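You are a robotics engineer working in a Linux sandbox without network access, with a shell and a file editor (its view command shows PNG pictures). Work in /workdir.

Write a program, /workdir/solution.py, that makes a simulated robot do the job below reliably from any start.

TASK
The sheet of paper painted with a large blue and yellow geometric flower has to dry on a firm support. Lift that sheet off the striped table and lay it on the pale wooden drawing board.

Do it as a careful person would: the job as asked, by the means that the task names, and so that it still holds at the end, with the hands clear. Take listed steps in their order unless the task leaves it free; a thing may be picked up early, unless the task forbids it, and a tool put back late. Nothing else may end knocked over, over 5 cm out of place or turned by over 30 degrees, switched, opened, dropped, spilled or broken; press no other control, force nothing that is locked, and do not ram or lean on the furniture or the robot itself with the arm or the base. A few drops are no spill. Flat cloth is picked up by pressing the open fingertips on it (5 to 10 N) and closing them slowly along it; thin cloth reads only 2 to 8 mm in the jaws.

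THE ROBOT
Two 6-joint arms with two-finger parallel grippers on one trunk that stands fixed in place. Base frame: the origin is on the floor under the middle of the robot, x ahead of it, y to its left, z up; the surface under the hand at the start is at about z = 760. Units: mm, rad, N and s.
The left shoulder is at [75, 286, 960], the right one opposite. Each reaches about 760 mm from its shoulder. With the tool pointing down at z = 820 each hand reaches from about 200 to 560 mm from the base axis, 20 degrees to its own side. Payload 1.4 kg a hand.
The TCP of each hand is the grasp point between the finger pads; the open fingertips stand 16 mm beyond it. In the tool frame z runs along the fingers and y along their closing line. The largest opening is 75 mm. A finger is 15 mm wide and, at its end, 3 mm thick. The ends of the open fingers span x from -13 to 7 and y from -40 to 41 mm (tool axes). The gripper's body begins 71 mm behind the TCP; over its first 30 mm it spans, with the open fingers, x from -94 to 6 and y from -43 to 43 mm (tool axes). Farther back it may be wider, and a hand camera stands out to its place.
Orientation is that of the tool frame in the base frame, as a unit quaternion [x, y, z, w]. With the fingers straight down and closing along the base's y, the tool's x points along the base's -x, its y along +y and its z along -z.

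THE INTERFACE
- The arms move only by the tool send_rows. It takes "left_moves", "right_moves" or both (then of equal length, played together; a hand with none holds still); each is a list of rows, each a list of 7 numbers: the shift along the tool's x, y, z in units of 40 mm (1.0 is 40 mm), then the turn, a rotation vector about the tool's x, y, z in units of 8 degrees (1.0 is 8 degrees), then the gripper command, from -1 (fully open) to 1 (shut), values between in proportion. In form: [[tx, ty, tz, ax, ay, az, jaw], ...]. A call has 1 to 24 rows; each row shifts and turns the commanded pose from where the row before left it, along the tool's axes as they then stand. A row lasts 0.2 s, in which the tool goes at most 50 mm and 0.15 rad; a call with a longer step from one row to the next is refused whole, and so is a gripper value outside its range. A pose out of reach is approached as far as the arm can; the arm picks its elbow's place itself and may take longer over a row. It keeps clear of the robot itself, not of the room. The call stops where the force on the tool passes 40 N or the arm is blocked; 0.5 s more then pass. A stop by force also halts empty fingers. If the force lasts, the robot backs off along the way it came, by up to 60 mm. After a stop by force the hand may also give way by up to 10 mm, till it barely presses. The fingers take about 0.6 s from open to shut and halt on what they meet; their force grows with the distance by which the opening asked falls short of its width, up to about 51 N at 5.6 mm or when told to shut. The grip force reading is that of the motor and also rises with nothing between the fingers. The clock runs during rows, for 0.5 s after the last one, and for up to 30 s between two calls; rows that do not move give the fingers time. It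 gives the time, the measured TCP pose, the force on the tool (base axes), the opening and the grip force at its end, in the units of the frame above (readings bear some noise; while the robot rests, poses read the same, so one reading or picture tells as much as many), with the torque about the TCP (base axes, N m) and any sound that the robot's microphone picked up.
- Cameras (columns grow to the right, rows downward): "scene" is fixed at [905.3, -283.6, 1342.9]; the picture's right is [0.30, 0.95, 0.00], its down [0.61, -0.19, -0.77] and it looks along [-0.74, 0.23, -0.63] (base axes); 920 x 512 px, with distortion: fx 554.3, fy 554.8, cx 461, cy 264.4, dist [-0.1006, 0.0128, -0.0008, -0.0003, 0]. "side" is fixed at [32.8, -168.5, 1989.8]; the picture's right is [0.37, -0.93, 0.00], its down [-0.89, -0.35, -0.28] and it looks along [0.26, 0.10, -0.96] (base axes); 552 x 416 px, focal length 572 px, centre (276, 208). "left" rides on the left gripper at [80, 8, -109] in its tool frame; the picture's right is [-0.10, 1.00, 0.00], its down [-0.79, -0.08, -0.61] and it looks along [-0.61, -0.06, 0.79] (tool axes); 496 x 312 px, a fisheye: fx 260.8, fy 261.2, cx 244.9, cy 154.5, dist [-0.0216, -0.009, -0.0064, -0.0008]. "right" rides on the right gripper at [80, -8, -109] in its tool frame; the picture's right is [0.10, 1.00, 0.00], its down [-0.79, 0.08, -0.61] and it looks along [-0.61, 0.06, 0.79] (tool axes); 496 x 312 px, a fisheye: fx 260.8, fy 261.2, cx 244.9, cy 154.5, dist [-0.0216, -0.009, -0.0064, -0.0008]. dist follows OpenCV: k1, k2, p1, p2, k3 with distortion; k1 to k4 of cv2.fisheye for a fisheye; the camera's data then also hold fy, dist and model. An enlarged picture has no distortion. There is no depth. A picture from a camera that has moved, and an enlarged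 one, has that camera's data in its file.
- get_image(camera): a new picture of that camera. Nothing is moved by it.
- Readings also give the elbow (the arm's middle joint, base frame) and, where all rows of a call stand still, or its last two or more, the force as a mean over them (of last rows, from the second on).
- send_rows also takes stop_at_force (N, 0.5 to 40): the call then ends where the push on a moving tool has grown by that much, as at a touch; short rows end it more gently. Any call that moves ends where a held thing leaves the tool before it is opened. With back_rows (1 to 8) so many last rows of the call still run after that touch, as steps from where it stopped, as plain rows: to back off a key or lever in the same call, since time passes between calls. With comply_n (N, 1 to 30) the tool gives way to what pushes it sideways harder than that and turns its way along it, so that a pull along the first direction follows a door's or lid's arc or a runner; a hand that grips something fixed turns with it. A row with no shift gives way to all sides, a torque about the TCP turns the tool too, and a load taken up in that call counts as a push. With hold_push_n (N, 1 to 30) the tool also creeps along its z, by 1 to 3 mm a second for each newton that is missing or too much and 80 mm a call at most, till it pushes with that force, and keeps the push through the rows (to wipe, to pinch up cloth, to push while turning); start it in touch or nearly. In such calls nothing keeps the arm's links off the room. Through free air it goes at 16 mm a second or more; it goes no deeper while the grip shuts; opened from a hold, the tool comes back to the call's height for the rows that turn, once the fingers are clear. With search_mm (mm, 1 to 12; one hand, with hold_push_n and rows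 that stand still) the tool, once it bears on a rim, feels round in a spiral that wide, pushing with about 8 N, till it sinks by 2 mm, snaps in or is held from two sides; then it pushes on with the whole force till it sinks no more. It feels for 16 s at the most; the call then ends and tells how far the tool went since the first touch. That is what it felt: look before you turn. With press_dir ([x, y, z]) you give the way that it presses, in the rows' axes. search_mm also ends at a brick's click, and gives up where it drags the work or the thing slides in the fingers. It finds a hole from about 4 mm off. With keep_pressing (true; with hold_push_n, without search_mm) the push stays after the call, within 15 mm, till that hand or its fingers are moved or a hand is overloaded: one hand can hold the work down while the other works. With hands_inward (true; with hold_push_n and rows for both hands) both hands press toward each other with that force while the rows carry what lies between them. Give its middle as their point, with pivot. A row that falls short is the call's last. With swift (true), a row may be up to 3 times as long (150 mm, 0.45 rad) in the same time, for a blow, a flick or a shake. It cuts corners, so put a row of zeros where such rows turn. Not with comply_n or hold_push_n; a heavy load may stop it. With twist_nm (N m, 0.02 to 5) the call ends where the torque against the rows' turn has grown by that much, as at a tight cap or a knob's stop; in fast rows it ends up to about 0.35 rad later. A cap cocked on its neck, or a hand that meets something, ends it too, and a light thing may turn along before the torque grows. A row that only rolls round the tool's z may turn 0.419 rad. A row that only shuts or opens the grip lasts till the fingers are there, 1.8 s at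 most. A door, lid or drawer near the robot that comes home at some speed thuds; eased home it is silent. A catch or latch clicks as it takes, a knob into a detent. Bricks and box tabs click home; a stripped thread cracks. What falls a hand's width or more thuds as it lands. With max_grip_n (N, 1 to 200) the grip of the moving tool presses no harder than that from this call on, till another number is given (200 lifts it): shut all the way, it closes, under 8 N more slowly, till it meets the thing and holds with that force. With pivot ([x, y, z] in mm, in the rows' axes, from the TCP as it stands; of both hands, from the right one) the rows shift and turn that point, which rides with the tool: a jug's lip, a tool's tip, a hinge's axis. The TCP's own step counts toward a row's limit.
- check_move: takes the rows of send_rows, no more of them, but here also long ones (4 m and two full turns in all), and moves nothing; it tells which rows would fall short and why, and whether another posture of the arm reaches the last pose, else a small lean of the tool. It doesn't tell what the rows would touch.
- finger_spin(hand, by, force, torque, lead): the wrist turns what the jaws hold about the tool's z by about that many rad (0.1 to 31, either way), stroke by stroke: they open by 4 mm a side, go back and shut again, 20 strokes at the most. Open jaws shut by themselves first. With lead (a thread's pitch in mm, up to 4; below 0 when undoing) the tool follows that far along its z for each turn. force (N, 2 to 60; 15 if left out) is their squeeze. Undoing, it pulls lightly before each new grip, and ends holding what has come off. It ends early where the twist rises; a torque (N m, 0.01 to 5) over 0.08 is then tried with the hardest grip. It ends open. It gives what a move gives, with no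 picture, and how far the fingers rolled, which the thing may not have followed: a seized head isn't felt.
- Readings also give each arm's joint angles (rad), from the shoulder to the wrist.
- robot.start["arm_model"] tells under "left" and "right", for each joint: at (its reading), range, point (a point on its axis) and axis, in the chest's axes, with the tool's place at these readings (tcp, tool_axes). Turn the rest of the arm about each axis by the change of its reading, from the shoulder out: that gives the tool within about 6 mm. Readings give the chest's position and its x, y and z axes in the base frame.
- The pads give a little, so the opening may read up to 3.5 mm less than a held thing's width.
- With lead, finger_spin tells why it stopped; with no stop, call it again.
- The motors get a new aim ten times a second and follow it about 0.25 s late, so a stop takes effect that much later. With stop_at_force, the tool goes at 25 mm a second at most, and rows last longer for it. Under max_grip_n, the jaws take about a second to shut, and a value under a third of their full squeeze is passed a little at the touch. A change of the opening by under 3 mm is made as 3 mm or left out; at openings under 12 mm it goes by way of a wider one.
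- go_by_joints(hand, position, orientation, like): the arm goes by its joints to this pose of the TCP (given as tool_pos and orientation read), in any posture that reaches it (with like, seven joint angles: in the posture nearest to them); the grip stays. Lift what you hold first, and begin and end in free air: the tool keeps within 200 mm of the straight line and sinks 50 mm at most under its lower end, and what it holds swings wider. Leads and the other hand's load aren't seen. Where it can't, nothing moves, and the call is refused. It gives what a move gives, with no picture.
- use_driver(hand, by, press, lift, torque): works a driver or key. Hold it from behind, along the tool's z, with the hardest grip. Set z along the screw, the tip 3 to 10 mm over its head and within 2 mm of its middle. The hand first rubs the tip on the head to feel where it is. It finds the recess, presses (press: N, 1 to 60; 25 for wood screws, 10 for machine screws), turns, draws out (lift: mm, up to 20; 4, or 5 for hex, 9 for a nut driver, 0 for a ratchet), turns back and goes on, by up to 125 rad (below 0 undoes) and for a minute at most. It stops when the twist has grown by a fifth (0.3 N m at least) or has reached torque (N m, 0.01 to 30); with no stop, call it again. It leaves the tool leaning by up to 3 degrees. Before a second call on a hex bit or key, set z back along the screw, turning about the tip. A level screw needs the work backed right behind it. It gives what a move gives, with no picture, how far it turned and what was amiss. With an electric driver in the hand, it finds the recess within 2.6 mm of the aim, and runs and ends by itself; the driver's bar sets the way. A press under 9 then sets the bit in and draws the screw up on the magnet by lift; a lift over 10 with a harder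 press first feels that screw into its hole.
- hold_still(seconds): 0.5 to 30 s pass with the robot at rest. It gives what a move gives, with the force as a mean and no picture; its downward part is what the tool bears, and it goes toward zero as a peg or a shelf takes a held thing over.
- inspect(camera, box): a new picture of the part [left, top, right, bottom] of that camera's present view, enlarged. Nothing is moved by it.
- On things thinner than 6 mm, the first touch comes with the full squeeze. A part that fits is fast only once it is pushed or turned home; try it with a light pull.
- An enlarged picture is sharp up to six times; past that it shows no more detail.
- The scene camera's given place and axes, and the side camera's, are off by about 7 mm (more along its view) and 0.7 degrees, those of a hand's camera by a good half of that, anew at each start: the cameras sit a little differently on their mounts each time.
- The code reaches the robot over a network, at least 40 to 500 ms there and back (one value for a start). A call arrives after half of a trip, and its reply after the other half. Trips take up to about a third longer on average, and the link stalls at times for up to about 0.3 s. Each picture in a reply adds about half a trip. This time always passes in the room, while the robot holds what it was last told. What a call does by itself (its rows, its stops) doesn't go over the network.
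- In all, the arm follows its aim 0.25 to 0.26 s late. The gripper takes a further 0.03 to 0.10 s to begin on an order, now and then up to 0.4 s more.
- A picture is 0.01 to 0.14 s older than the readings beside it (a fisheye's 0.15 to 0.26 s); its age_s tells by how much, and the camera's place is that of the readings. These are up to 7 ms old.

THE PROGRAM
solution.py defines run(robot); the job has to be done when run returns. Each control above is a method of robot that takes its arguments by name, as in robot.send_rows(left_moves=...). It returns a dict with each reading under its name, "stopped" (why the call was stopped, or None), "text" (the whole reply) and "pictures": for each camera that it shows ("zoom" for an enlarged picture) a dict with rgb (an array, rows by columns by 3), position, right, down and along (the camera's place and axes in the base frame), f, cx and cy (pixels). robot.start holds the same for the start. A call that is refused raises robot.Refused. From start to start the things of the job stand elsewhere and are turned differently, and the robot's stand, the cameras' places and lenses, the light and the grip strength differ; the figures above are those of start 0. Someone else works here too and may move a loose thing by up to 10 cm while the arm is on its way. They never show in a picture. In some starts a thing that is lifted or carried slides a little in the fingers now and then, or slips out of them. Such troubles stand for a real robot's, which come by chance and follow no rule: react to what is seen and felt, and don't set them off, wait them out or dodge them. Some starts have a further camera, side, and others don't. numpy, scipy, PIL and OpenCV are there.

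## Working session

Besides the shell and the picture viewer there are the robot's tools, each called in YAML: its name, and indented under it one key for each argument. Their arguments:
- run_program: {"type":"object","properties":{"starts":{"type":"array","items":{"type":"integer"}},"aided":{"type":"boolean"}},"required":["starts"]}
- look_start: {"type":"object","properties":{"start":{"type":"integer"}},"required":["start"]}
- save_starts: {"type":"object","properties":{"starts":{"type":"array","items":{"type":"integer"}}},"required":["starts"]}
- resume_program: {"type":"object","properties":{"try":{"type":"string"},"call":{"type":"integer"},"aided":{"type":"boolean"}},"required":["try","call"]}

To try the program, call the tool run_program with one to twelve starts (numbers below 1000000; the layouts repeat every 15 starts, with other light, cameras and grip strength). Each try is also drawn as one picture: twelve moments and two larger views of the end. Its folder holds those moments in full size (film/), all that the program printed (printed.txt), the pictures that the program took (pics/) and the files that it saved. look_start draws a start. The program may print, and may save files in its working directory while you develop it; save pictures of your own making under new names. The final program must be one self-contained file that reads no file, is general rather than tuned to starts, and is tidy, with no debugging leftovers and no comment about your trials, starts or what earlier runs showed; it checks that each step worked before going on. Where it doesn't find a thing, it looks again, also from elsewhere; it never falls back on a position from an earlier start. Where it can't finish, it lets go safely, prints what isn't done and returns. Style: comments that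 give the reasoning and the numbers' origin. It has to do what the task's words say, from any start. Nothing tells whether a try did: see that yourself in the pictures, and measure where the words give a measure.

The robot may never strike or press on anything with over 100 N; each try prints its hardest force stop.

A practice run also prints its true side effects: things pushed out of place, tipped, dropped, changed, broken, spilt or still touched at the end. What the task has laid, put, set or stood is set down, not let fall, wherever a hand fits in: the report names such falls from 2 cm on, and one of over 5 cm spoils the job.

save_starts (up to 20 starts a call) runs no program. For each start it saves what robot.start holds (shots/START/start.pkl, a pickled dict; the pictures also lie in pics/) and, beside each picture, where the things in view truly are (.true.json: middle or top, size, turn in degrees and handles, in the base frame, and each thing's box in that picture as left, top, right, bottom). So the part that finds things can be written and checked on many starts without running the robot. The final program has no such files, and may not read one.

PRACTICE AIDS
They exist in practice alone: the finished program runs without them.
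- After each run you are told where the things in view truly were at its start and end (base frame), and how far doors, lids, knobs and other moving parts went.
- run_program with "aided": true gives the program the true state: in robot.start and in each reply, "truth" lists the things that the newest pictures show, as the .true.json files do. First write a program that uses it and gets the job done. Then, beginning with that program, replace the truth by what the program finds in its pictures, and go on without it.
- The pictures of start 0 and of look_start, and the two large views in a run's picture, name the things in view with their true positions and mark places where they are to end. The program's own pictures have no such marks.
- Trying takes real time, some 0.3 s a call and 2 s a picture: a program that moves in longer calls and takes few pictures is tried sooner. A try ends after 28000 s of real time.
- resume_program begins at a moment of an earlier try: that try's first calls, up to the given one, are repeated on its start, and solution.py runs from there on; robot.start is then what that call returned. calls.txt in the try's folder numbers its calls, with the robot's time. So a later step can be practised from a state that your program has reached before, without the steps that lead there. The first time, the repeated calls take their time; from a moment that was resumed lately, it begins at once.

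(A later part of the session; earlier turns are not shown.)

```bash
cd /workdir; ls; ls dev src runs; wc -l src/*; cat dev/build.sh; cat src/a_head.py src/b_vision.py
```

```text
__pycache__
dev
pics
runs
shots
solution.py
src
start0
dev:
build.sh
cam.py
e1.py
e10.py
e11.py
e2.py
e3.py
e4.py
e5.py
e6.py
e7.py
e8.py
e9.py
faults.py
faults2.py
fitk.py
fitk2.py
harness.py
k1.py
k2.py
k3.py
k4.py
k5.py
k6.py
lg.sh
lib0.py
lib1.py
lib2.py
m.jpg
mkres.py
mont.py
ov0.jpg
ov1.jpg
ov2.jpg
ov3.jpg
q1.py
q2.py
q3.py
q4.py
r2.py
reg.py
replay.py
res.py
sc.py
sq.py
src_v20
src_v22
src_v24
summ.py
t1.py
t10.py
t2.py
t3.py
t4.py
t5.py
t6.py
t7.py
t8.py
t9.py
v1.py

runs:
002_start7
003_start7
004_start7
005_start7
006_start7
007_start7
008_start7
009_start7
010_start7
011_start7
012_start7
013_start7
014_start7
015_start7
016_start7
017_start7
018_start0
018_start5
018_start7
019_start3
019_start5
019_start7
020_start0
020_start1
020_start10
020_start11
020_start12
020_start13
020_start14
020_start2
020_start4
020_start6
020_start8
020_start9
021_start0
021_start14
021_start2
021_start4
021_start8
022_start101
022_start102
022_start103
022_start110
022_start14
022_start18
022_start27
022_start4
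023_start101
023_start12
023_start14
023_start201
023_start207
023_start4
024_start101
024_start11
024_start20
024_start26
024_start303
024_start35
024_start41
025_start103
025_start14
025_start201
025_start4
028_start506
028_start525
028_start529
028_start534

src:
a_head.py
b_vision.py
c_arms.py
d_job.py
   43 src/a_head.py
  287 src/b_vision.py
  192 src/c_arms.py
  378 src/d_job.py
  900 total
#!/bin/bash
# build.sh [final | run call]
cd /workdir
cat src/a_head.py src/b_vision.py src/c_arms.py src/d_job.py > solution.py
if [ "$1" != final ]; then
  cat dev/harness.py >> solution.py
  if [ -n "$1" ]; then echo "REPLAY = ('/workdir/runs/$1/rec.pkl', $2)" >> solution.py; else echo "REPLAY = None" >> solution.py; fi
fi
python3 -m py_compile solution.py
import cv2
import numpy as np
from scipy.optimize import least_squares
from scipy.spatial.transform import Rotation

# Lengths are in mm and forces in N; angles are in degrees unless marked rad.
TABLE_Z = 760.0                      # the surface under the hands, as given
BOARD_Z = TABLE_Z + 6.0              # the drawing board is 6 mm plywood
SHEET_SIZE = (148.0, 166.0)          # both sizes measured in rectified pictures
BOARD_SIZE = (360.0, 270.0)
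WORK_AREA = (130.0, 820.0, -400.0, 500.0)   # x, x, y, y: the table within reach
UP = np.array([0.0, 0.0, 1.0])


class Trouble(Exception):
    """A step did not work; the text says which."""


def rot(vector):
    return Rotation.from_rotvec(np.asarray(vector, float)).as_matrix()


def rotvec(matrix):
    return Rotation.from_matrix(matrix).as_rotvec()


def level(heading):
    """The horizontal unit vector with this heading."""
    return np.array([np.cos(np.radians(heading)), np.sin(np.radians(heading)), 0.0])


def heading_of(vector):
    return np.degrees(np.arctan2(vector[1], vector[0]))


def flat(vector):
    return np.array([vector[0], vector[1], 0.0])


def wrap(angle, period=360.0):
    return (angle + period / 2) % period - period / 2


# ---------------------------------------------------------------- seeing

def camera_axes(picture):
    return Rotation.from_matrix([picture["right"], picture["down"], picture["along"]]).as_matrix()


class View:
    """One picture: its camera's geometry, and what kind of surface each pixel shows."""

    def __init__(self, picture, arm=None, tint=None):
        self.lens = picture
        self.on_hand = arm is not None
        self.origin, self.axes = arm.camera() if arm else (np.array(picture["position"]), camera_axes(picture))
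        self.rgb = cv2.GaussianBlur(picture["rgb"].astype(np.float32), (0, 0), 0.8) + 3

        # Ratios of colours do not change in shadow. Counted from the table's own
        # log(blue / red), which takes out the camera's colour cast, the board lies
        # at about 0.3, white paper at 0.75 and the blue petals above 1.
        red, green, blue = np.moveaxis(self.rgb, 2, 0)
        bluish, greenish = np.log(blue / red), np.log(green / red)
        spots = grid(WORK_AREA, 10.0, TABLE_Z)
        seen = self.sample(np.dstack([bluish, red]), spots).reshape(-1, 2)
        wood = seen[seen[:, 0] < -0.3]
        if len(wood) < 50:
            wood = np.array([[-0.75, 100.0]])    # the table under white light
        self.tint = np.percentile(wood[:, 0], 25) if tint is None else tint
        brightness = np.median(wood[:, 1])
        blueness = bluish - self.tint
        # In all wood, log(green / red) is at most a third of log(blue / red);
        # yellow and green paint lie 0.3 above that line.
        paint = greenish - bluish / 3 > 0.2
        lit = blue > 0.7 * brightness            # the grey robot stays under 0.55
        is_wood = (blueness < 0.52) & ~paint
        is_board = is_wood & (blueness > 0.19) & (red > 0.7 * brightness)
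        self.wood = is_wood.astype(np.float32)
        self.board = is_board.astype(np.float32)
        self.table = (is_wood & (blueness <= 0.19)).astype(np.float32)
        self.paper = (((blueness >= 0.52) & lit) | paint).astype(np.float32)
        self.petals = ((blueness > 1.0) & lit).astype(np.float32)

    def pixels(self, points, error=None):
        """Where points of the room lie in the picture (OpenCV's lens models)."""
        origin, axes = self.origin, self.axes
        if error is not None:
            origin, axes = origin + error[:3], axes @ rot(error[3:]).T
        x, y, z = np.moveaxis((points - origin) @ axes.T, -1, 0)
        k = self.lens.get("dist")
        if self.lens.get("model") == "fisheye":
            radius = np.hypot(x, y) + 1e-9
            angle = np.arctan2(radius, z)
            scale = angle * np.polyval([*k[::-1], 1], angle ** 2) / radius
            u, v, valid = x * scale, y * scale, angle < 1.1
        else:
            u, v = x / np.maximum(z, 1), y / np.maximum(z, 1)
            r2 = u * u + v * v
            valid = (z > 1) & (r2 < 1.5)
            if k is not None:
                scale = np.polyval([k[4], k[1], k[0], 1], r2)
                u, v = (u * scale + 2 * k[2] * u * v + k[3] * (r2 + 2 * u * u),
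                        v * scale + 2 * k[3] * u * v + k[2] * (r2 + 2 * v * v))
        f = self.lens["f"]
        found = np.stack([self.lens["cx"] + f * u, self.lens["cy"] + self.lens.get("fy", f) * v], -1)
        return np.where(valid[..., None], found, -1e4)

    def sample(self, layer, points, error=None):
        """A layer's values at a 2-D array of points; 0 where they are out of view."""
        return cv2.remap(layer, self.pixels(points, error).astype(np.float32), None, cv2.INTER_LINEAR)


def grid(area, step, z):
    x, y = np.meshgrid(np.arange(area[0], area[1], step), np.arange(area[2], area[3], step), indexing="ij")
    return np.dstack([x, y, np.full(x.shape, z)])


class Rectangle:
    """A flat thing as found: middle, heading of its first side, and how sure these are."""

    def __init__(self, size, middle, heading):
        self.size, self.middle, self.heading = size, np.array(middle, float), heading
        self.covariance = None           # of x, y and heading
        self.error = None                # the shift and turn that the camera seems to be off by
        self.support = 0.0               # edge points that bear it out, less the fit's misfit

    def sides(self):
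        return level(self.heading) * self.size[0] / 2, level(self.heading + 90) * self.size[1] / 2

    def corners(self):
        a, b = self.sides()
        return self.middle + np.array([a + b, -a + b, -a - b, a - b])

    def margin(self, points):
        """How far each point lies inside the outline; negative outside."""
        return np.minimum(*(self.size[i] / 2 - np.abs((points - self.middle) @ level(self.heading + 90 * i))
                            for i in (0, 1)))

    def shifted(self, shift):
        return Rectangle(self.size, self.middle + shift, self.heading)

    def onto(self, other):
        """The turn about the vertical that lays this outline along another finding of the same thing."""
        return rot(UP * np.radians(wrap(other.heading - self.heading, 180)))


def best_rectangle(evidence, spots, size, step):
    """The rectangle that covers the most evidence, and the mean evidence under it."""
    reach = int(np.hypot(*size) / 2 / step) + 1
    offsets = grid([-reach, reach + 1] * 2, 1, 0) * step
    best, most = None, -np.inf
    for heading in range(0, 180, 5):
        kernel = ((np.abs(offsets @ level(heading)) < size[0] / 2)
                  & (np.abs(offsets @ level(heading + 90)) < size[1] / 2)).astype(np.float32)
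        cover = cv2.filter2D(evidence, -1, kernel / kernel.sum(), borderType=cv2.BORDER_CONSTANT)
        index = np.unravel_index(cover.argmax(), cover.shape)
        if cover[index] > most:
            best, most = Rectangle(size, spots[index], heading), cover[index]
    return best, most


def fit_outline(view, rough, inside, outside):
    """Fits a rectangle of known size to the edges in one picture.

    The camera's own error is fitted along with it, held to its stated size: 7 mm
    and 0.7 degrees for a fixed camera, about 10 mm and 3.5 degrees on a hand. So a
    hand's picture also tells how high and how tilted that hand truly is.
    """
    shift, turn = (10.0, np.radians(3.5)) if view.on_hand else (7.0, np.radians(0.7))
    spread = np.array([200.0, 200.0, 45.0] + [shift] * 3 + [turn] * 3)
    first = np.array([*rough.middle[:2], rough.heading, 0, 0, 0, 0, 0, 0], float)
    along = np.linspace(0.06, 0.94, 20)[:, None]
    step = max(rough.size) / 200         # about the size of a pixel on the thing

    def outline(x):
        shape = Rectangle(rough.size, [x[0], x[1], rough.middle[2]], x[2])
        corners = shape.corners()
        points = np.vstack([corners[i - 1] + along * (corners[i] - corners[i - 1]) for i in range(4)])
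        return shape, points, np.repeat([level(x[2] + 90 * i) for i in range(4)], len(along), 0)

    x = first.copy()
    # Steps searched to either side of the outline, and how far off an edge point still counts in full.
    for reach, slack in ((60, 24), (40, 12), (22, 6), (14, 3), (12, 3)):
        _, points, outward = outline(x)
        lines = points[:, None] + outward[:, None] * step * np.arange(-reach, reach + 1)[:, None]
        within, beyond = (cv2.blur(view.sample(layer, lines, x[3:]), (7, 1)) for layer in (inside, outside))
        edge = within[:, :-8] * beyond[:, 8:]
        found = edge.max(1) > 0.55
        if found.sum() < 15:
            return None
        hits = lines[np.arange(len(lines)), edge.argmax(1) + 4][found]
        rays = (hits - view.origin - x[3:6]) @ rot(x[6:])

        def misfit(x):
            _, points, outward = outline(x)
            origin, turned = view.origin + x[3:6], rays @ rot(x[6:]).T
            hits = origin + turned * ((rough.middle[2] - origin[2]) / turned[:, 2])[:, None]
            off = ((hits - points[found]) * outward[found]).sum(1) / step
            off = np.sign(off) * np.sqrt(np.log1p((off / slack) ** 2)) * slack / 3
            return np.concatenate([off, (x - first) / spread])

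        result = least_squares(misfit, x, x_scale=spread)
        x = result.x
    agree = np.zeros(len(found), bool)
    agree[found] = np.abs(result.fun[:found.sum()]) < 1
    per_side = agree.reshape(4, -1).sum(1)
    if min(per_side[0] + per_side[2], per_side[1] + per_side[3]) < 6 or agree.sum() < 0.7 * found.sum():
        return None
    shape = outline(x)[0]
    shape.covariance = np.linalg.inv(result.jac.T @ result.jac)[:3, :3]
    shape.error, shape.support = x[3:], agree.sum() - result.cost
    return shape


def find_board(view):
    spots = grid(WORK_AREA, 5.0, BOARD_Z)
    rough, cover = best_rectangle(view.sample(view.board - view.table, spots), spots, BOARD_SIZE, 5.0)
    fit = fit_outline(view, rough, view.board, view.table) if cover > 0.25 else None
    return [fit] if fit else []


def find_sheet(view, z):
    """The painting is the one thing with a ring of blue petals, 40 to 78 mm from its middle.

    It is so nearly square that one camera can confuse its long and short sides,
    so this gives a fit for each way round.
    """
    step = 3.0
    spots = grid(WORK_AREA, step, z)
    offsets = grid([-28, 29] * 2, 1, 0) * step
    radius = np.linalg.norm(offsets, axis=2)
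    sector = (np.arctan2(offsets[..., 1], offsets[..., 0]) % (2 * np.pi) // (np.pi / 6)).astype(int)
    petals = view.sample(view.petals, spots)
    ring = np.zeros(petals.shape, np.float32)
    for i in range(12):                  # each twelfth of the ring counts once, however blue it is
        kernel = ((radius > 40) & (radius < 78) & (sector == i)).astype(np.float32)
        ring += np.minimum(cv2.filter2D(petals, -1, kernel / kernel.sum()) / 0.25, 1) / 12
    # Its middle is pale, which tells it from the blots and pans of the paint box.
    kernel = (radius < 30).astype(np.float32)
    ring *= cv2.filter2D(view.sample(view.paper - view.petals, spots), -1, kernel / kernel.sum())
    row, column = np.unravel_index(ring.argmax(), ring.shape)
    if ring[row, column] < 0.55:
        return []
    near = spots[max(row - 40, 0):row + 41, max(column - 40, 0):column + 41]
    rough, _ = best_rectangle(view.sample(view.paper - view.wood, near), near, SHEET_SIZE, step)
    turned = Rectangle(SHEET_SIZE, rough.middle, rough.heading + 90)
    return list(filter(None, (fit_outline(view, shape, view.paper, view.wood) for shape in (rough, turned))))


def agreeing(fits, expected=None):
    """Of several cameras' fits, the set that agrees and is borne out by the most edge points.

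    A heading known from before counts as 20 points, the length of one side.
    """
    def like(one):
        return {camera: fit for camera, found in fits.items() for fit in found
                if np.linalg.norm(fit.middle - one.middle) < 60 and abs(wrap(fit.heading - one.heading, 180)) < 15}

    def support(group):
        as_before = expected is not None and all(abs(wrap(fit.heading - expected, 180)) < 20 for fit in group.values())
        return sum(fit.support for fit in group.values()) + 20 * as_before

    return max((like(one) for found in fits.values() for one in found), key=support, default={})


def combine(fits):
    """The mean of several fits, each weighted by its certainty."""
    first = fits[0]
    weight, total = np.zeros((3, 3)), np.zeros(3)
    for fit in fits:
        offset = np.array([*(fit.middle - first.middle)[:2], wrap(fit.heading - first.heading, 180)])
        weight += np.linalg.inv(fit.covariance)
        total += np.linalg.solve(fit.covariance, offset)
    x, y, turn = np.linalg.solve(weight, total)
    return Rectangle(first.size, first.middle + [x, y, 0], first.heading + turn)


def match_outline(view, layer, origin, plane, outline, reach, step=0.25):
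    """Slides an open outline over a plane to where a layer is high just inside it and low just outside.

    Gives the shift and the contrast reached there.
    """
    outline = np.array(outline, float)
    low, high = outline.min(0) - 3, outline.max(0) + 3
    inside, band = np.zeros((2, *np.round((high - low) / step).astype(int)), np.uint8)
    line = [np.round((outline - low) / step).astype(np.int32)[:, ::-1]]
    cv2.fillPoly(inside, line, 1)
    cv2.polylines(band, line, False, 1, int(4 / step))
    within, beyond = band * inside, band * (1 - inside)
    kernel = (within / within.sum() - beyond / beyond.sum()).astype(np.float32)
    area = (low[0] - reach, high[0] + reach, low[1] - reach, high[1] + reach)
    values = view.sample(layer, origin + grid(area, step, 0)[..., :2] @ plane)
    contrast = cv2.matchTemplate(values, kernel, cv2.TM_CCORR)
    index = np.unravel_index(contrast.argmax(), contrast.shape)
    return (np.array(index) * step - reach) @ plane, contrast[index]


# The lower finger as the hand's camera sees it, drawn on the finger's near face
# (tool x = 6.5): mm from the pad along y, and from the finger's end along z.
FINGER_OUTLINE = np.array([(-12, -38), (-7.1, -26), (-2.6, 0), (0, 0), (2, -11), (3.9, -28), (4.7, -38)])


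def finger_face(arm):
    position, axes = arm.pose()
    return position + axes @ [6.5, -arm.opening / 2, 16], axes.T[1:]


def find_finger(view, arm):
    """How far the dark finger appears from where it is, which is the error of the camera's mount."""
    red = np.log(view.rgb[..., 0])
    darker = np.tanh((cv2.GaussianBlur(red, (0, 0), 12) - red) / 0.08)
    shift, contrast = match_outline(view, darker, *finger_face(arm), FINGER_OUTLINE, 14)
    return shift if contrast > 0.6 else None


def find_corner(view, arm, near, heading, reach):
    """The point where two edges of the sheet meet, looked for in the level plane through near."""
    paper = 1 - 2 * view.wood
    origin, plane = finger_face(arm)
    cv2.fillPoly(paper, [view.pixels(origin + FINGER_OUTLINE @ plane).astype(np.int32)], 0)
    plane = np.array([level(heading - 45), level(heading + 45)])
    shift, contrast = match_outline(view, paper, near, plane, [(22, 0), (0, 0), (0, 22)], reach)
    if contrast < 0.95:                  # the frayed corner reaches 1 to 1.3, a single straight edge 0.9
        return None
    # A corner may be worn lopsided; what counts is the middle of its first few millimetres.
    offsets = grid((2.5, 5, -9, 9.1), 0.25, 0)[..., :2]
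    covered = view.sample(paper, near + shift + offsets @ [level(heading), level(heading + 90)]) > 0
    return near + shift + level(heading + 90) * (offsets[covered, 1].mean() if covered.any() else 0)
```

```bash
cd /workdir; cat src/c_arms.py
```

```text
# ---------------------------------------------------------------- moving

# The joints are springs with friction. Both sets of figures were measured by
# comparing commanded and read joint angles, in free air and pressing on the table.
JOINT_STIFFNESS = np.array([80, 80, 80, 10, 10, 10]) * 1000.0     # N mm per rad
JOINT_FRICTION = np.array([6, 12, 10, 10, 8, 6]) / 1000.0         # rad of lag
ROW_TIME, ROW_SHIFT, ROW_TURN = 0.2, 40.0, 0.13                   # s; within 50 mm and 0.15 rad


class Arm:
    """One arm, used with its hand on its side, so that one finger lies under the other."""

    def __init__(self, rig, side, roll):
        self.rig, self.side, self.roll = rig, side, roll
        model = rig.state["arm_model"][side]
        chest = np.array(rig.state["chest position"])
        to_base = np.array(rig.state["chest axes"])
        limits = np.array(model["range"])
        self.free = limits[:, 1] > limits[:, 0]
        self.limits = limits[self.free]
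        self.first_angles = np.array(model["at"])[self.free]
        self.pivots = chest + np.array(model["point"])[self.free] @ to_base
        self.hinges = np.array(model["axis"])[self.free] @ to_base
        self.first_position = chest + model["tcp"] @ to_base
        self.first_axes = Rotation.from_matrix((model["tool_axes"] @ to_base).T).as_matrix()
        self.aim = self.reading()        # rows count from the commanded pose, so it is kept track of
        self.opening = 75.0
        self.shift, self.tilt = np.zeros(3), np.eye(3)    # what the readings have been found to be off by
        picture = rig.state["pictures"][side]
        position, axes = self.aim
        self.camera_at = (picture["position"] - position) @ axes      # both in tool axes
        self.camera_axes = camera_axes(picture) @ axes

    def reading(self):
        state = self.rig.state
        return (np.array(state[self.side + "_tool_pos"], float),
                Rotation.from_quat(state[self.side + "_orientation"]).as_matrix())

    def pose(self):
        position, axes = self.reading()
        return position + self.shift, self.tilt @ axes

    def camera(self):
        position, axes = self.pose()
        return position + axes @ self.camera_at, self.camera_axes @ axes.T

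    def correct(self, view, fit, sheet):
        """Corrects the readings so that the fit in this hand's picture falls on the sheet as known.

        The readings are up to 6 degrees off. The fit itself gives the height and the tilt;
        its place and heading, set against the sheet's, give the rest.
        """
        turn, swing = rot(fit.error[3:]), fit.onto(sheet)
        position = view.origin + fit.error[:3] + turn @ (self.pose()[0] - view.origin)
        self.shift = sheet.middle + swing @ (position - fit.middle) - self.reading()[0]
        self.tilt = swing @ turn @ self.tilt

    def forget_correction(self):
        self.shift, self.tilt = np.zeros(3), np.eye(3)

    def lever(self, opening):
        """The lower finger's lowest edge, in tool axes: the finger is 3 mm thick and ends at z = 16."""
        return np.array([1.5, -np.sign(self.roll) * (opening / 2 + 3), 16.0])

    def tip(self):
        position, axes = self.pose()
        return position + axes @ self.lever(self.opening)

    def posture(self, heading, lean, skew=0.0):
        """Fingers leaning from the vertical to point along heading, then skewed in the plane of the pads."""
        turns = Rotation.from_euler("ZYZ", [heading, 180 - lean, self.roll], degrees=True)
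        return turns.as_matrix() @ rot([0, -np.radians(skew), 0])

    def forward(self, angles):
        """The tool's position, axes and Jacobian at these joint angles."""
        turn, shift, pivots, hinges = np.eye(3), np.zeros(3), [], []
        for pivot, hinge, change in zip(self.pivots, self.hinges, angles - self.first_angles):
            pivots.append(turn @ pivot + shift)
            hinges.append(turn @ hinge)
            turn = turn @ rot(hinge * change)
            shift = pivots[-1] - turn @ pivot
        position = turn @ self.first_position + shift
        return position, turn @ self.first_axes, np.hstack([np.cross(hinges, position - pivots), hinges]).T

    def inverse(self, position, axes):
        """Joint angles for a pose, near the present ones; None where it is out of reach."""
        angles = np.array(self.rig.state[self.side + "_joint angles"])[self.free]
        weight = np.array([1, 1, 1, 200, 200, 200.0])    # a radian counts as the hand's length
        for _ in range(80):
            at, turned, jacobian = self.forward(angles)
            miss = weight * np.concatenate([position - at, rotvec(axes @ turned.T)])
            if np.linalg.norm(miss) < 0.02:
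                return angles
            jacobian = weight[:, None] * jacobian
            step = np.linalg.solve(jacobian.T @ jacobian + 25 * np.eye(6), jacobian.T @ miss)
            angles = np.clip(angles + step / max(1, np.abs(step).max() / 0.3), *self.limits.T)
        return None

    def angles_for(self, tip, axes, opening):
        return self.inverse(tip - axes @ self.lever(opening) - self.shift, self.tilt.T @ axes)

    def reaches(self, opening, *places):
        """Whether the fingertip gets to all these (tip, axes) with 0.15 rad to spare in each joint.

        The elbow has to stay bent by 0.6 rad: a straighter arm is stiff and reads forces badly along its length.
        """
        for tip, axes in places:
            angles = self.angles_for(tip, axes, opening)
            if angles is None or np.abs(angles[:, None] - self.limits).min() < 0.15 or angles[2] < 0.6:
                return False
        return True

    def goal(self, tip, axes, opening=None, push=np.zeros(3)):
        """The command that brings the lower fingertip to rest at tip, bearing there with the force push.

        Each joint is sent past its angle by its friction and by what the load will bend it.
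        """
        opening = self.opening if opening is None else opening
        now, then = self.inverse(*self.reading()), self.angles_for(tip, axes, opening)
        if now is None or then is None:
            raise Trouble(f"the {self.side} hand cannot reach {np.round(tip)}")
        torque = self.forward(then)[2].T @ np.concatenate([push, np.cross(axes @ self.lever(opening), push)])
        sent = then + JOINT_FRICTION * np.clip((then - now) / 0.004, -1, 1) + torque / JOINT_STIFFNESS
        return (self, *self.forward(sent)[:2], opening)

    def width(self):
        return self.rig.state[self.side + "_grip_width"]

    def grip(self, opening):
        """The command that moves the fingers alone."""
        return (self, *self.aim, opening)

    def rows(self, position, axes, opening, count):
        turn = rotvec(self.aim[1].T @ axes) / count
        rows = []
        for i in range(count):
            shift = (position - self.aim[0]) @ self.aim[1] @ rot(turn * i) / count
            jaws = self.opening + (opening - self.opening) * (i + 1) / count
            rows.append([float(x) for x in (*shift / 40, *turn / np.radians(8), 1 - 2 * jaws / 75)])
        return rows


class Rig:
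    """The robot: its two arms, its cameras and its latest readings."""

    def __init__(self, robot):
        self.robot, self.state = robot, robot.start
        # Rolled this way, the hands' cameras stand out on the side where the two hands face each other.
        self.arms = {"right": Arm(self, "right", 90), "left": Arm(self, "left", -90)}
        self.first_views = {camera: View(picture, self.arms.get(camera))
                            for camera, picture in robot.start["pictures"].items()}

    def look(self, camera, box=None):
        if box is None:
            picture = self.robot.get_image(camera=camera)["pictures"][camera]
        else:
            picture = self.robot.inspect(camera=camera, box=box)["pictures"]["zoom"]
        return View(picture, self.arms.get(camera), self.first_views[camera].tint)

    def move(self, *goals, seconds=ROW_TIME):
        """Takes the hands straight to their goals, together, in no less than this time."""
        count = round(seconds / ROW_TIME)
        for arm, position, axes, _ in goals:
            count = max(count, np.linalg.norm(position - arm.aim[0]) / ROW_SHIFT,
                        np.linalg.norm(rotvec(arm.aim[1].T @ axes)) / ROW_TURN)
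        count = int(np.ceil(count))
        rows = {goal[0].side + "_moves": goal[0].rows(*goal[1:], count) for goal in goals}
        for arm, position, axes, opening in goals:
            arm.aim, arm.opening = (position, axes), opening
        for first in range(0, count, 24):
            self.state = self.robot.send_rows(**{name: part[first:first + 24] for name, part in rows.items()})
            if self.state["stopped"]:
                for arm in self.arms.values():
                    arm.aim = arm.reading()              # a stop makes the measured pose the commanded one
                    if arm.opening > 0:                  # and halts empty fingers where they are
                        arm.opening = min(arm.width(), 75.0)
                raise Trouble(self.state["stopped"])

    def touch_down(self, arm, spot, axes):
        """Lowers a fingertip, 6 mm at a time, until it bears on the surface at spot.

        The force reading is mostly friction. But in free air the tip follows within 2 or 3 mm,
        so a reading 4.5 mm above the goal means contact, and tells the surface's height.
        """
        for depth in range(6, 37, 6):
            self.move(arm.goal(spot - UP * depth, axes), seconds=1.0)
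            if arm.tip()[2] > spot[2] - depth + 4.5:
                arm.shift[2] += spot[2] - arm.tip()[2]
                return
        raise Trouble(f"the {arm.side} fingertip meets no surface")
```

```bash
cd /workdir; cat src/d_job.py
```

```text
# ---------------------------------------------------------------- the job

EASY_HEADING = 50.0                  # taking a corner along this heading suits both arms' reach
OPEN, NARROW = 50.0, 16.0            # jaws: room for a corner to rise between them; one fingertip pressing
UPRIGHT, RAMP = 20.0, 52.0           # lean of the taking hand: a stop for the corner, then a slope it slides up
SKEW = 15.0                          # swings the gripper's wide side up and away from the paint box
CORNER_HEIGHT = 2.5                  # the painted paper curls up by this much at its corners
HOLD_DISTANCE = 135.0                # corner to holding finger: enough free paper to bend without a crease
FEED = 24.0                          # the sheet's whole way toward the taking finger
STAND_FORCE = 7.0                    # keeps the taking fingertip on its spot while the readings drift by 10 mm
HOLD_FORCE, DRAG_FORCE = 4.0, 1.2    # paper slides on wood at about 0.3 of the load, and not on the fingertip
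GRIP_HEIGHT = 24.0                   # with the fingertip this high, the sheet bends no tighter than it springs back
GRIP_TO_MIDDLE = 66.0                # half the diagonal is 111 mm, of which 45 end up in the jaws
CARRY_HEIGHT = 160.0                 # the sheet hangs 140 mm below the fingertip
CLOSE_UP = [150, 80, 260, 170]       # the lower fingertip and what lies before it, in the hand's picture


class Press:
    """A fingertip set down on the sheet, which holds it there or drags it along."""

    def __init__(self, rig, arm, spot, axes):
        rig.move(arm.goal(spot + UP * 25, axes, NARROW), seconds=1.4)
        rig.touch_down(arm, spot, axes)
        self.arm, self.tip, self.axes = arm, arm.tip(), arm.pose()[1]

    def drag(self, shift):
        self.tip = self.tip + shift
        return self.arm.goal(self.tip, self.axes, push=shift / np.linalg.norm(shift) * DRAG_FORCE - UP * HOLD_FORCE)

    def release(self, drift=0.0):
        return self.arm.goal(self.tip + drift + UP * 25, self.axes)


class Job:
    def __init__(self, robot):
        self.rig = Rig(robot)
        self.taker, self.helper = self.rig.arms["right"], self.rig.arms["left"]
        self.board = None
        self.sightings = {}          # camera: (view, fit) of the sheet at the latest look
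        self.heading = EASY_HEADING  # the way the taking hand points

    # ---- looking

    def look_round(self, *cameras):
        return {camera: self.rig.look(camera) for camera in self.rig.first_views if not cameras or camera in cameras}

    def surface(self, point):
        """The point on the table or the board that lies under this one."""
        return flat(point) + UP * (BOARD_Z if self.board and self.board.margin(point) > 0 else TABLE_Z)

    def locate_board(self, views):
        fits = agreeing({camera: find_board(view) for camera, view in views.items()})
        if fits:
            self.board = combine(list(fits.values()))
        return bool(fits)

    def locate_sheet(self, views, heading=None):
        """The sheet as all cameras together see it, or None."""
        fits = {camera: find_sheet(view, TABLE_Z + 1) for camera, view in views.items()}
        for camera, found in fits.items():
            if found and self.surface(found[0].middle)[2] > TABLE_Z:
                fits[camera] = find_sheet(views[camera], BOARD_Z + 1)
        fits = agreeing(fits, heading)
        self.sightings = {camera: (views[camera], fit) for camera, fit in fits.items()}
        return combine(list(fits.values())) if fits else None

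    def lookout(self, arm, turn=0):
        """A hand well off to its own side, out of the fixed cameras' way, its camera facing the work."""
        tip, heading = ([300, -270, 965], 120) if arm is self.taker else ([300, 400, 965], -140)
        return arm.goal(np.array(tip, float), arm.posture(heading + turn, 0))

    def take_stock(self, views):
        """Finds board and sheet; where one is missing, looks again with the hands' cameras turned."""
        for turn in (0, -25, 25, None):
            sheet = self.locate_sheet(views) if self.locate_board(views) else None
            if sheet or turn is None:
                return sheet
            self.rig.move(self.lookout(self.taker, turn), self.lookout(self.helper, turn))
            views = self.look_round()

    # ---- making room

    def corner_of(self, sheet, heading):
        """The corner whose way inward is nearest to this heading, and that way."""
        quarter = round(wrap(heading - sheet.heading - 225) / 90)
        return self.surface(sheet.corners()[quarter % 4]), wrap(sheet.heading + 225 + 90 * quarter)

    def holding_axes(self, corner, heading, pull=0.0):
        """The holding hand's axes for taking this corner; None if either hand cannot reach its place."""
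        taker, helper, ahead = self.taker, self.helper, level(heading)
        spot, met = corner + ahead * HOLD_DISTANCE, corner + ahead * pull
        if taker.reaches(OPEN, (met, taker.posture(heading, UPRIGHT)), (met, taker.posture(heading, RAMP, SKEW))):
            # A flatter hand reaches farther, but at 60 its body clears the table by only 15 mm.
            for lean, spare in ((45, 20), (52, 15), (60, 0)):
                axes = helper.posture(heading - 90, lean)
                if helper.reaches(NARROW, (spot + UP * 25, axes), (spot + ahead * (pull + spare), axes)):
                    return axes
        return None

    def bare_table(self, sheet, points):
        """At which points some camera sees bare table, or the sheet itself.

        Each picture is read relative to its own fit of the sheet, which cancels that camera's error.
        """
        wood = np.max([view.sample(view.wood, fit.middle + (points - sheet.middle) @ fit.onto(sheet), fit.error)
                       for view, fit in self.sightings.values()], axis=0)
        return ((wood > 0.5) & (self.board.margin(points) < -5)) | (sheet.margin(points) > -6)

    def ways_to_room(self, sheet, slide_cost):
        """Ways to get room for taking a corner, the best first, as (corner, heading, shift, pull).

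        A short pull away from the corner is part of picking up. Any other shift takes a slide
        of its own, which counts as slide_cost and has None for its pull.
        """
        points = sheet.middle + grid([-240, 241] * 2, 4.0, 0)
        blocked = points[~self.bare_table(sheet, points)]

        def cost(way):
            corner, heading, shift, pull = way
            length = np.linalg.norm(shift)
            # The fingertip needs bare table around the corner, and the camera wood to see it against.
            near = np.linalg.norm(blocked - corner - shift, axis=1) < 30
            # The sheet is stiff: what it runs into is shoved aside, or turns it. Never pressed
            # quite at its middle, it also strays by a tenth of the way.
            hits = sum((sheet.shifted(shift * part).margin(blocked) > -3 - length * part / 10).sum()
                       for part in (0.5, 1))
            hits += (sheet.shifted(shift - level(heading) * FEED).margin(blocked[~near]) > -1).sum()
            # That circle holds 177 points; five hits are as bad as all of it blocked.
            return (near.sum() / 177 + hits / 5 + length / 200 + abs(heading - EASY_HEADING) / 200
                    + (slide_cost if pull is None else 0))

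        ways = []
        for wish in (EASY_HEADING - 30, EASY_HEADING + 60):
            corner, heading = self.corner_of(sheet, wish)
            ways += [(corner, heading, level(heading) * pull, pull) for pull in (0, 8, 16, 24)]
            ways += [(corner, heading, shift, None) for shift in grid([-90, 91] * 2, 15.0, 0).reshape(-1, 3)
                     if shift.any()]
        return sorted(ways, key=cost)

    def slide(self, spot, shift):
        """Drags the sheet by one fingertip pressed on it at spot."""
        rig, taker = self.rig, self.taker
        postures = (taker.posture(heading, lean) for lean in (30, 50) for heading in (60, 90, 30, 120))
        axes = next((axes for axes in postures
                     if taker.reaches(NARROW, (spot + UP * 130, axes), (spot, axes), (spot + shift, axes))), None)
        if axes is None:
            raise Trouble("the painting is out of reach")
        rig.move(taker.goal(spot + UP * 130, axes, NARROW))
        press = Press(rig, taker, spot, axes)
        steps = int(np.linalg.norm(shift) // 30) + 1
        for _ in range(steps):
            rig.move(press.drag(shift / steps), seconds=1.2)
        rig.move(press.release(), seconds=0.8)

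    # ---- picking up

    def approach(self, sheet, heading, axes):
        """Brings both hands over the sheet and has each find its true place against it. Gives the corner."""
        rig, taker, helper = self.rig, self.taker, self.helper
        corner, heading = self.corner_of(sheet, heading)
        standby = corner + level(heading) * (HOLD_DISTANCE - 30) + level(heading + 90) * 110 + UP * 130
        for height in (50, 70, 90):
            rig.move(taker.goal(corner + (UP - level(heading) / 2) * height, taker.posture(heading, UPRIGHT), OPEN),
                     helper.goal(standby, axes, NARROW))
            finger = find_finger(rig.look("right", CLOSE_UP), taker)
            if finger is not None:
                taker.camera_at -= finger @ taker.pose()[1]
            now = self.locate_sheet(self.look_round(), sheet.heading)
            if now and np.linalg.norm(now.middle - sheet.middle) > 35:       # more than the cameras disagree by
                raise Trouble("the painting has been moved")
            if finger is not None and "right" in self.sightings:
                for side, arm in rig.arms.items():
                    if side in self.sightings:
                        arm.correct(*self.sightings[side], now)
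                corner, self.heading = self.corner_of(now, heading)
                return corner
        raise Trouble("the right hand gets no clear view of the painting")

    def corner_offset(self, plane, height=0.0, reach=18):
        """How far the corner lies ahead of the pad and to the left of its middle; None if it is not seen."""
        taker = self.taker
        view, tip = self.rig.look("right", CLOSE_UP), taker.tip()
        near = tip + plane[0] * 8 + UP * (CORNER_HEIGHT - height)
        corner = find_corner(view, taker, near, heading_of(plane[0]), reach)
        # The pad lies 2.7 mm ahead of the finger's lowest edge: its thickness, at the upright lean.
        return None if corner is None else plane @ (corner - tip) - [2.7, -0.5]

    def meet_corner(self, press, corner, plane):
        """Stands the lower finger on the table before the corner and feeds the corner against its pad."""
        rig, taker = self.rig, self.taker
        axes = taker.posture(heading_of(plane[0]), UPRIGHT)
        rig.move(taker.goal(corner - plane[0] * 12 + UP * 18, axes), seconds=0.8)
        offset = self.corner_offset(plane, taker.tip()[2] - corner[2], reach=24)
        standing = touching = False
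        for _ in range(14):
            if offset is None:
                raise Trouble("the corner is not to be seen")
            gap, side = offset
            if touching and abs(side) < 3:       # farther out it slips off the pad's edge
                return side
            if standing and not touching and 0 < gap < 14 and abs(side) < 1.5 + 0.4 * max(gap, 2.5):
                # The gap reads 1 to 3 mm at contact, so the last step is taken blind, and a little too far.
                touching = gap < 3.2
                step = gap + 1.5 if touching else np.clip(gap - 3, 1.5, 4)
                rig.move(press.drag(-np.array([step, 0.6 * side]) @ plane), seconds=0.6)
            else:
                # A landing is true to about 3 mm, so 8 mm are left.
                spot = flat(taker.tip() + (offset - [8, 0]) @ plane) + UP * corner[2]
                rig.move(taker.goal(spot + UP * 11, axes), seconds=0.6)
                rig.touch_down(taker, spot, axes)
                rig.move(taker.goal(taker.tip(), axes, push=-UP * STAND_FORCE), seconds=0.8)
                standing, touching = True, False
            offset = self.corner_offset(plane)
        raise Trouble("the corner does not meet the pad")

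    def scoop(self, press, plane, side):
        """Tips the finger back into a ramp, feeds the corner up it and closes on it."""
        rig, taker = self.rig, self.taker
        tip, ahead, heading = taker.tip(), plane[0], heading_of(plane[0])
        for part in (1 / 3, 2 / 3, 1):
            axes = taker.posture(heading, UPRIGHT + (RAMP - UPRIGHT) * part, SKEW * part)
            rig.move(taker.goal(tip, axes, push=ahead - UP * STAND_FORCE), press.drag(-ahead * 2), seconds=1.2)
            taker.shift[2] += tip[2] - taker.tip()[2]        # the tip has not left the table, whatever is read
        for _ in range(2):               # a corner that stays down would buckle the sheet under any more feed
            rig.move(press.drag(-ahead * 4), seconds=0.6)
            # The camera looks from the left, so a risen corner appears shifted to the right, or is lost.
            offset = self.corner_offset(plane)
            if offset is None or offset[1] < side - 3.5:
                break
        else:
            raise Trouble("the corner does not ride up the pad")
        rig.move(press.drag(-ahead * 6), seconds=0.6)
        # The fingertip comes off the table first; only then does it go in under the sheet.
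        tip = taker.tip()
        rig.move(taker.goal(tip + ahead * 4 + UP * 6, axes), seconds=1.2)
        rig.move(taker.goal(tip + ahead * 20 + UP * GRIP_HEIGHT, axes, 14), seconds=1.2)
        rig.move(taker.grip(0), seconds=0.8)
        self.check_grip()

    def holding(self):
        return self.taker.opening == 0 and self.taker.width() > 0.6      # the sheet reads 1.5 mm, empty jaws 0

    def check_grip(self):
        if not self.holding():
            raise Trouble("the painting is not in the jaws")

    def pick_up(self, sheet, heading, pull, axes):
        rig, taker = self.rig, self.taker
        corner = self.approach(sheet, heading, axes)
        plane = np.array([level(self.heading), level(self.heading + 90)])
        press = Press(rig, self.helper, self.surface(corner + plane[0] * HOLD_DISTANCE), axes)
        # Under load the finger gives way by about 4 mm along its length, which the pull takes back.
        # The short step after it takes up the joints' slack in the direction of the feed.
        rig.move(press.drag(np.array([pull, 4]) @ plane), seconds=1.0)
        rig.move(press.drag(plane[0] * -3), seconds=0.6)
        self.scoop(press, plane, self.meet_corner(press, corner + plane[0] * pull, plane))
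        rig.move(press.release(plane[0] * 5), seconds=0.8)
        rig.move(taker.goal(flat(taker.tip()) + UP * (TABLE_Z + CARRY_HEIGHT), taker.posture(self.heading, RAMP, SKEW)),
                 self.lookout(self.helper))
        self.check_grip()

    # ---- laying down

    def lay_heading(self):
        """A heading near the arm's easiest, 100, that lays the sheet about square on the board."""
        taker, middle = self.taker, self.board.middle

        def cost(heading):
            return abs(wrap(heading - self.board.heading - 45, 90)) + (heading - 100) ** 2 / 50

        for heading in sorted(range(20, 135, 5), key=cost):
            axes, tip = taker.posture(heading, RAMP, SKEW), middle - level(heading) * GRIP_TO_MIDDLE
            if taker.reaches(0, (tip + UP * CARRY_HEIGHT, axes), (tip, axes), (tip - level(heading) * 55, axes)):
                return heading
        raise Trouble("the board is out of reach")

    def carry(self):
        """Brings the sheet over the board, following it if it is moved. Gives the spot for the fingertip."""
        cameras = "scene", "side", "left"
        self.locate_board(self.look_round(*cameras))
        for _ in range(4):
            middle, self.heading = self.board.middle, self.lay_heading()
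            spot = middle - level(self.heading) * GRIP_TO_MIDDLE
            self.rig.move(self.taker.goal(flat(spot) + UP * (TABLE_Z + CARRY_HEIGHT),
                                          self.taker.posture(self.heading, RAMP, SKEW)), seconds=2.4)
            self.check_grip()
            self.locate_board(self.look_round(*cameras))
            if np.linalg.norm(self.board.middle - middle) < 25:
                return spot
        raise Trouble("the board does not stay in place")

    def set_down(self, spot):
        """Lowers the sheet until most of it lies, then draws the lower finger out from under its corner."""
        rig, taker = self.rig, self.taker
        axes, back = taker.posture(self.heading, RAMP, SKEW), -level(self.heading)
        rig.move(taker.goal(spot + UP * (GRIP_HEIGHT + 4), axes), seconds=2.4)
        rig.move(taker.goal(spot + back * 10 + UP * 15, axes, 30), seconds=1.0)
        rig.move(taker.goal(spot + back * 55 + UP * 15, axes), seconds=1.6)
        rig.move(taker.goal(spot + back * 70 + UP * 90, axes))

    # ---- the whole

    def stand_clear(self):
        """Withdraws the hands; after a stop on the way it goes on from where they are."""
        for _ in range(3):
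            try:
                return self.withdraw()
            except Trouble as trouble:
                print("Withdrawing again:", trouble)
        raise Trouble("the hands cannot be drawn aside")

    def withdraw(self):
        """From any state: puts down what is held, lifts the fingertips and draws both hands aside."""
        rig = self.rig
        if self.holding():
            self.set_down(self.surface(self.taker.tip()))
        for arm in (self.helper, self.taker):
            if arm.tip()[2] < TABLE_Z + 60:
                axes = arm.pose()[1]
                # The taking finger may have the corner on it, so it backs out, but only once it is unloaded.
                back = -flat(axes[:, 2]) * (50 if arm is self.taker else 0)
                rig.move(arm.goal(arm.tip() + UP * 8, axes, max(arm.opening, NARROW)), seconds=0.6)
                rig.move(arm.goal(arm.tip() + back + UP * 20, axes), seconds=1.2)
                rig.move(arm.goal(arm.tip() + UP * 70, axes))
        for arm in rig.arms.values():
            arm.forget_correction()      # it holds only near the posture in which it was found
        rig.move(self.lookout(self.taker), self.lookout(self.helper))

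    def improve(self, sheet, failures):
        """Does the next thing that the sheet's place calls for."""
        margin = self.board.margin(sheet.middle)
        if margin > -30:
            # It already lies on the board in part: pressed where the board bears it, it slides on.
            toward = flat(self.board.middle - sheet.middle)
            inset = toward / np.linalg.norm(toward) * max(0, 25 - margin)
            return self.slide(self.surface(sheet.middle + inset), toward)
        # After two failures at one place, another place is preferred.
        for corner, heading, shift, pull in self.ways_to_room(sheet, 0.4 if failures < 2 else -0.4):
            if pull is not None:
                axes = self.holding_axes(corner, heading, pull)
                if axes is not None:
                    self.pick_up(sheet, heading, pull, axes)
                    return self.set_down(self.carry())
            elif self.holding_axes(corner + shift + [10, 0, 0], heading) is not None:    # a slide is true to 10 mm
                return self.slide(self.surface(sheet.middle), shift)
        # Far off: half way to where both hands reach well.
        return self.slide(self.surface(sheet.middle), flat([540, -50, 0] - sheet.middle) / 2)

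    def do(self):
        """Looks and acts in turn until the sheet is seen lying well on the board."""
        views, failures = self.rig.first_views, 0
        for tries_left in range(12, -1, -1):
            sheet = self.take_stock(views)
            if sheet is None:
                raise Trouble("the painting or the board is not to be seen")
            # 10 mm to spare cover what the cameras may be off by.
            if self.board.margin(sheet.corners()).min() > 10 and np.linalg.norm(sheet.middle - self.board.middle) < 35:
                return
            if tries_left == 0:
                raise Trouble("the painting does not lie well on the board")
            try:
                self.improve(sheet, failures)
                failures = 0
            except (Trouble, self.rig.robot.Refused) as trouble:
                print("Starting over:", trouble)
                failures += 1
            self.stand_clear()
            views = self.look_round()


def run(robot):
    try:
        Job(robot).do()
        print("The painting lies on the drawing board.")
    except (Trouble, robot.Refused) as trouble:
        print("Not done:", trouble)
```

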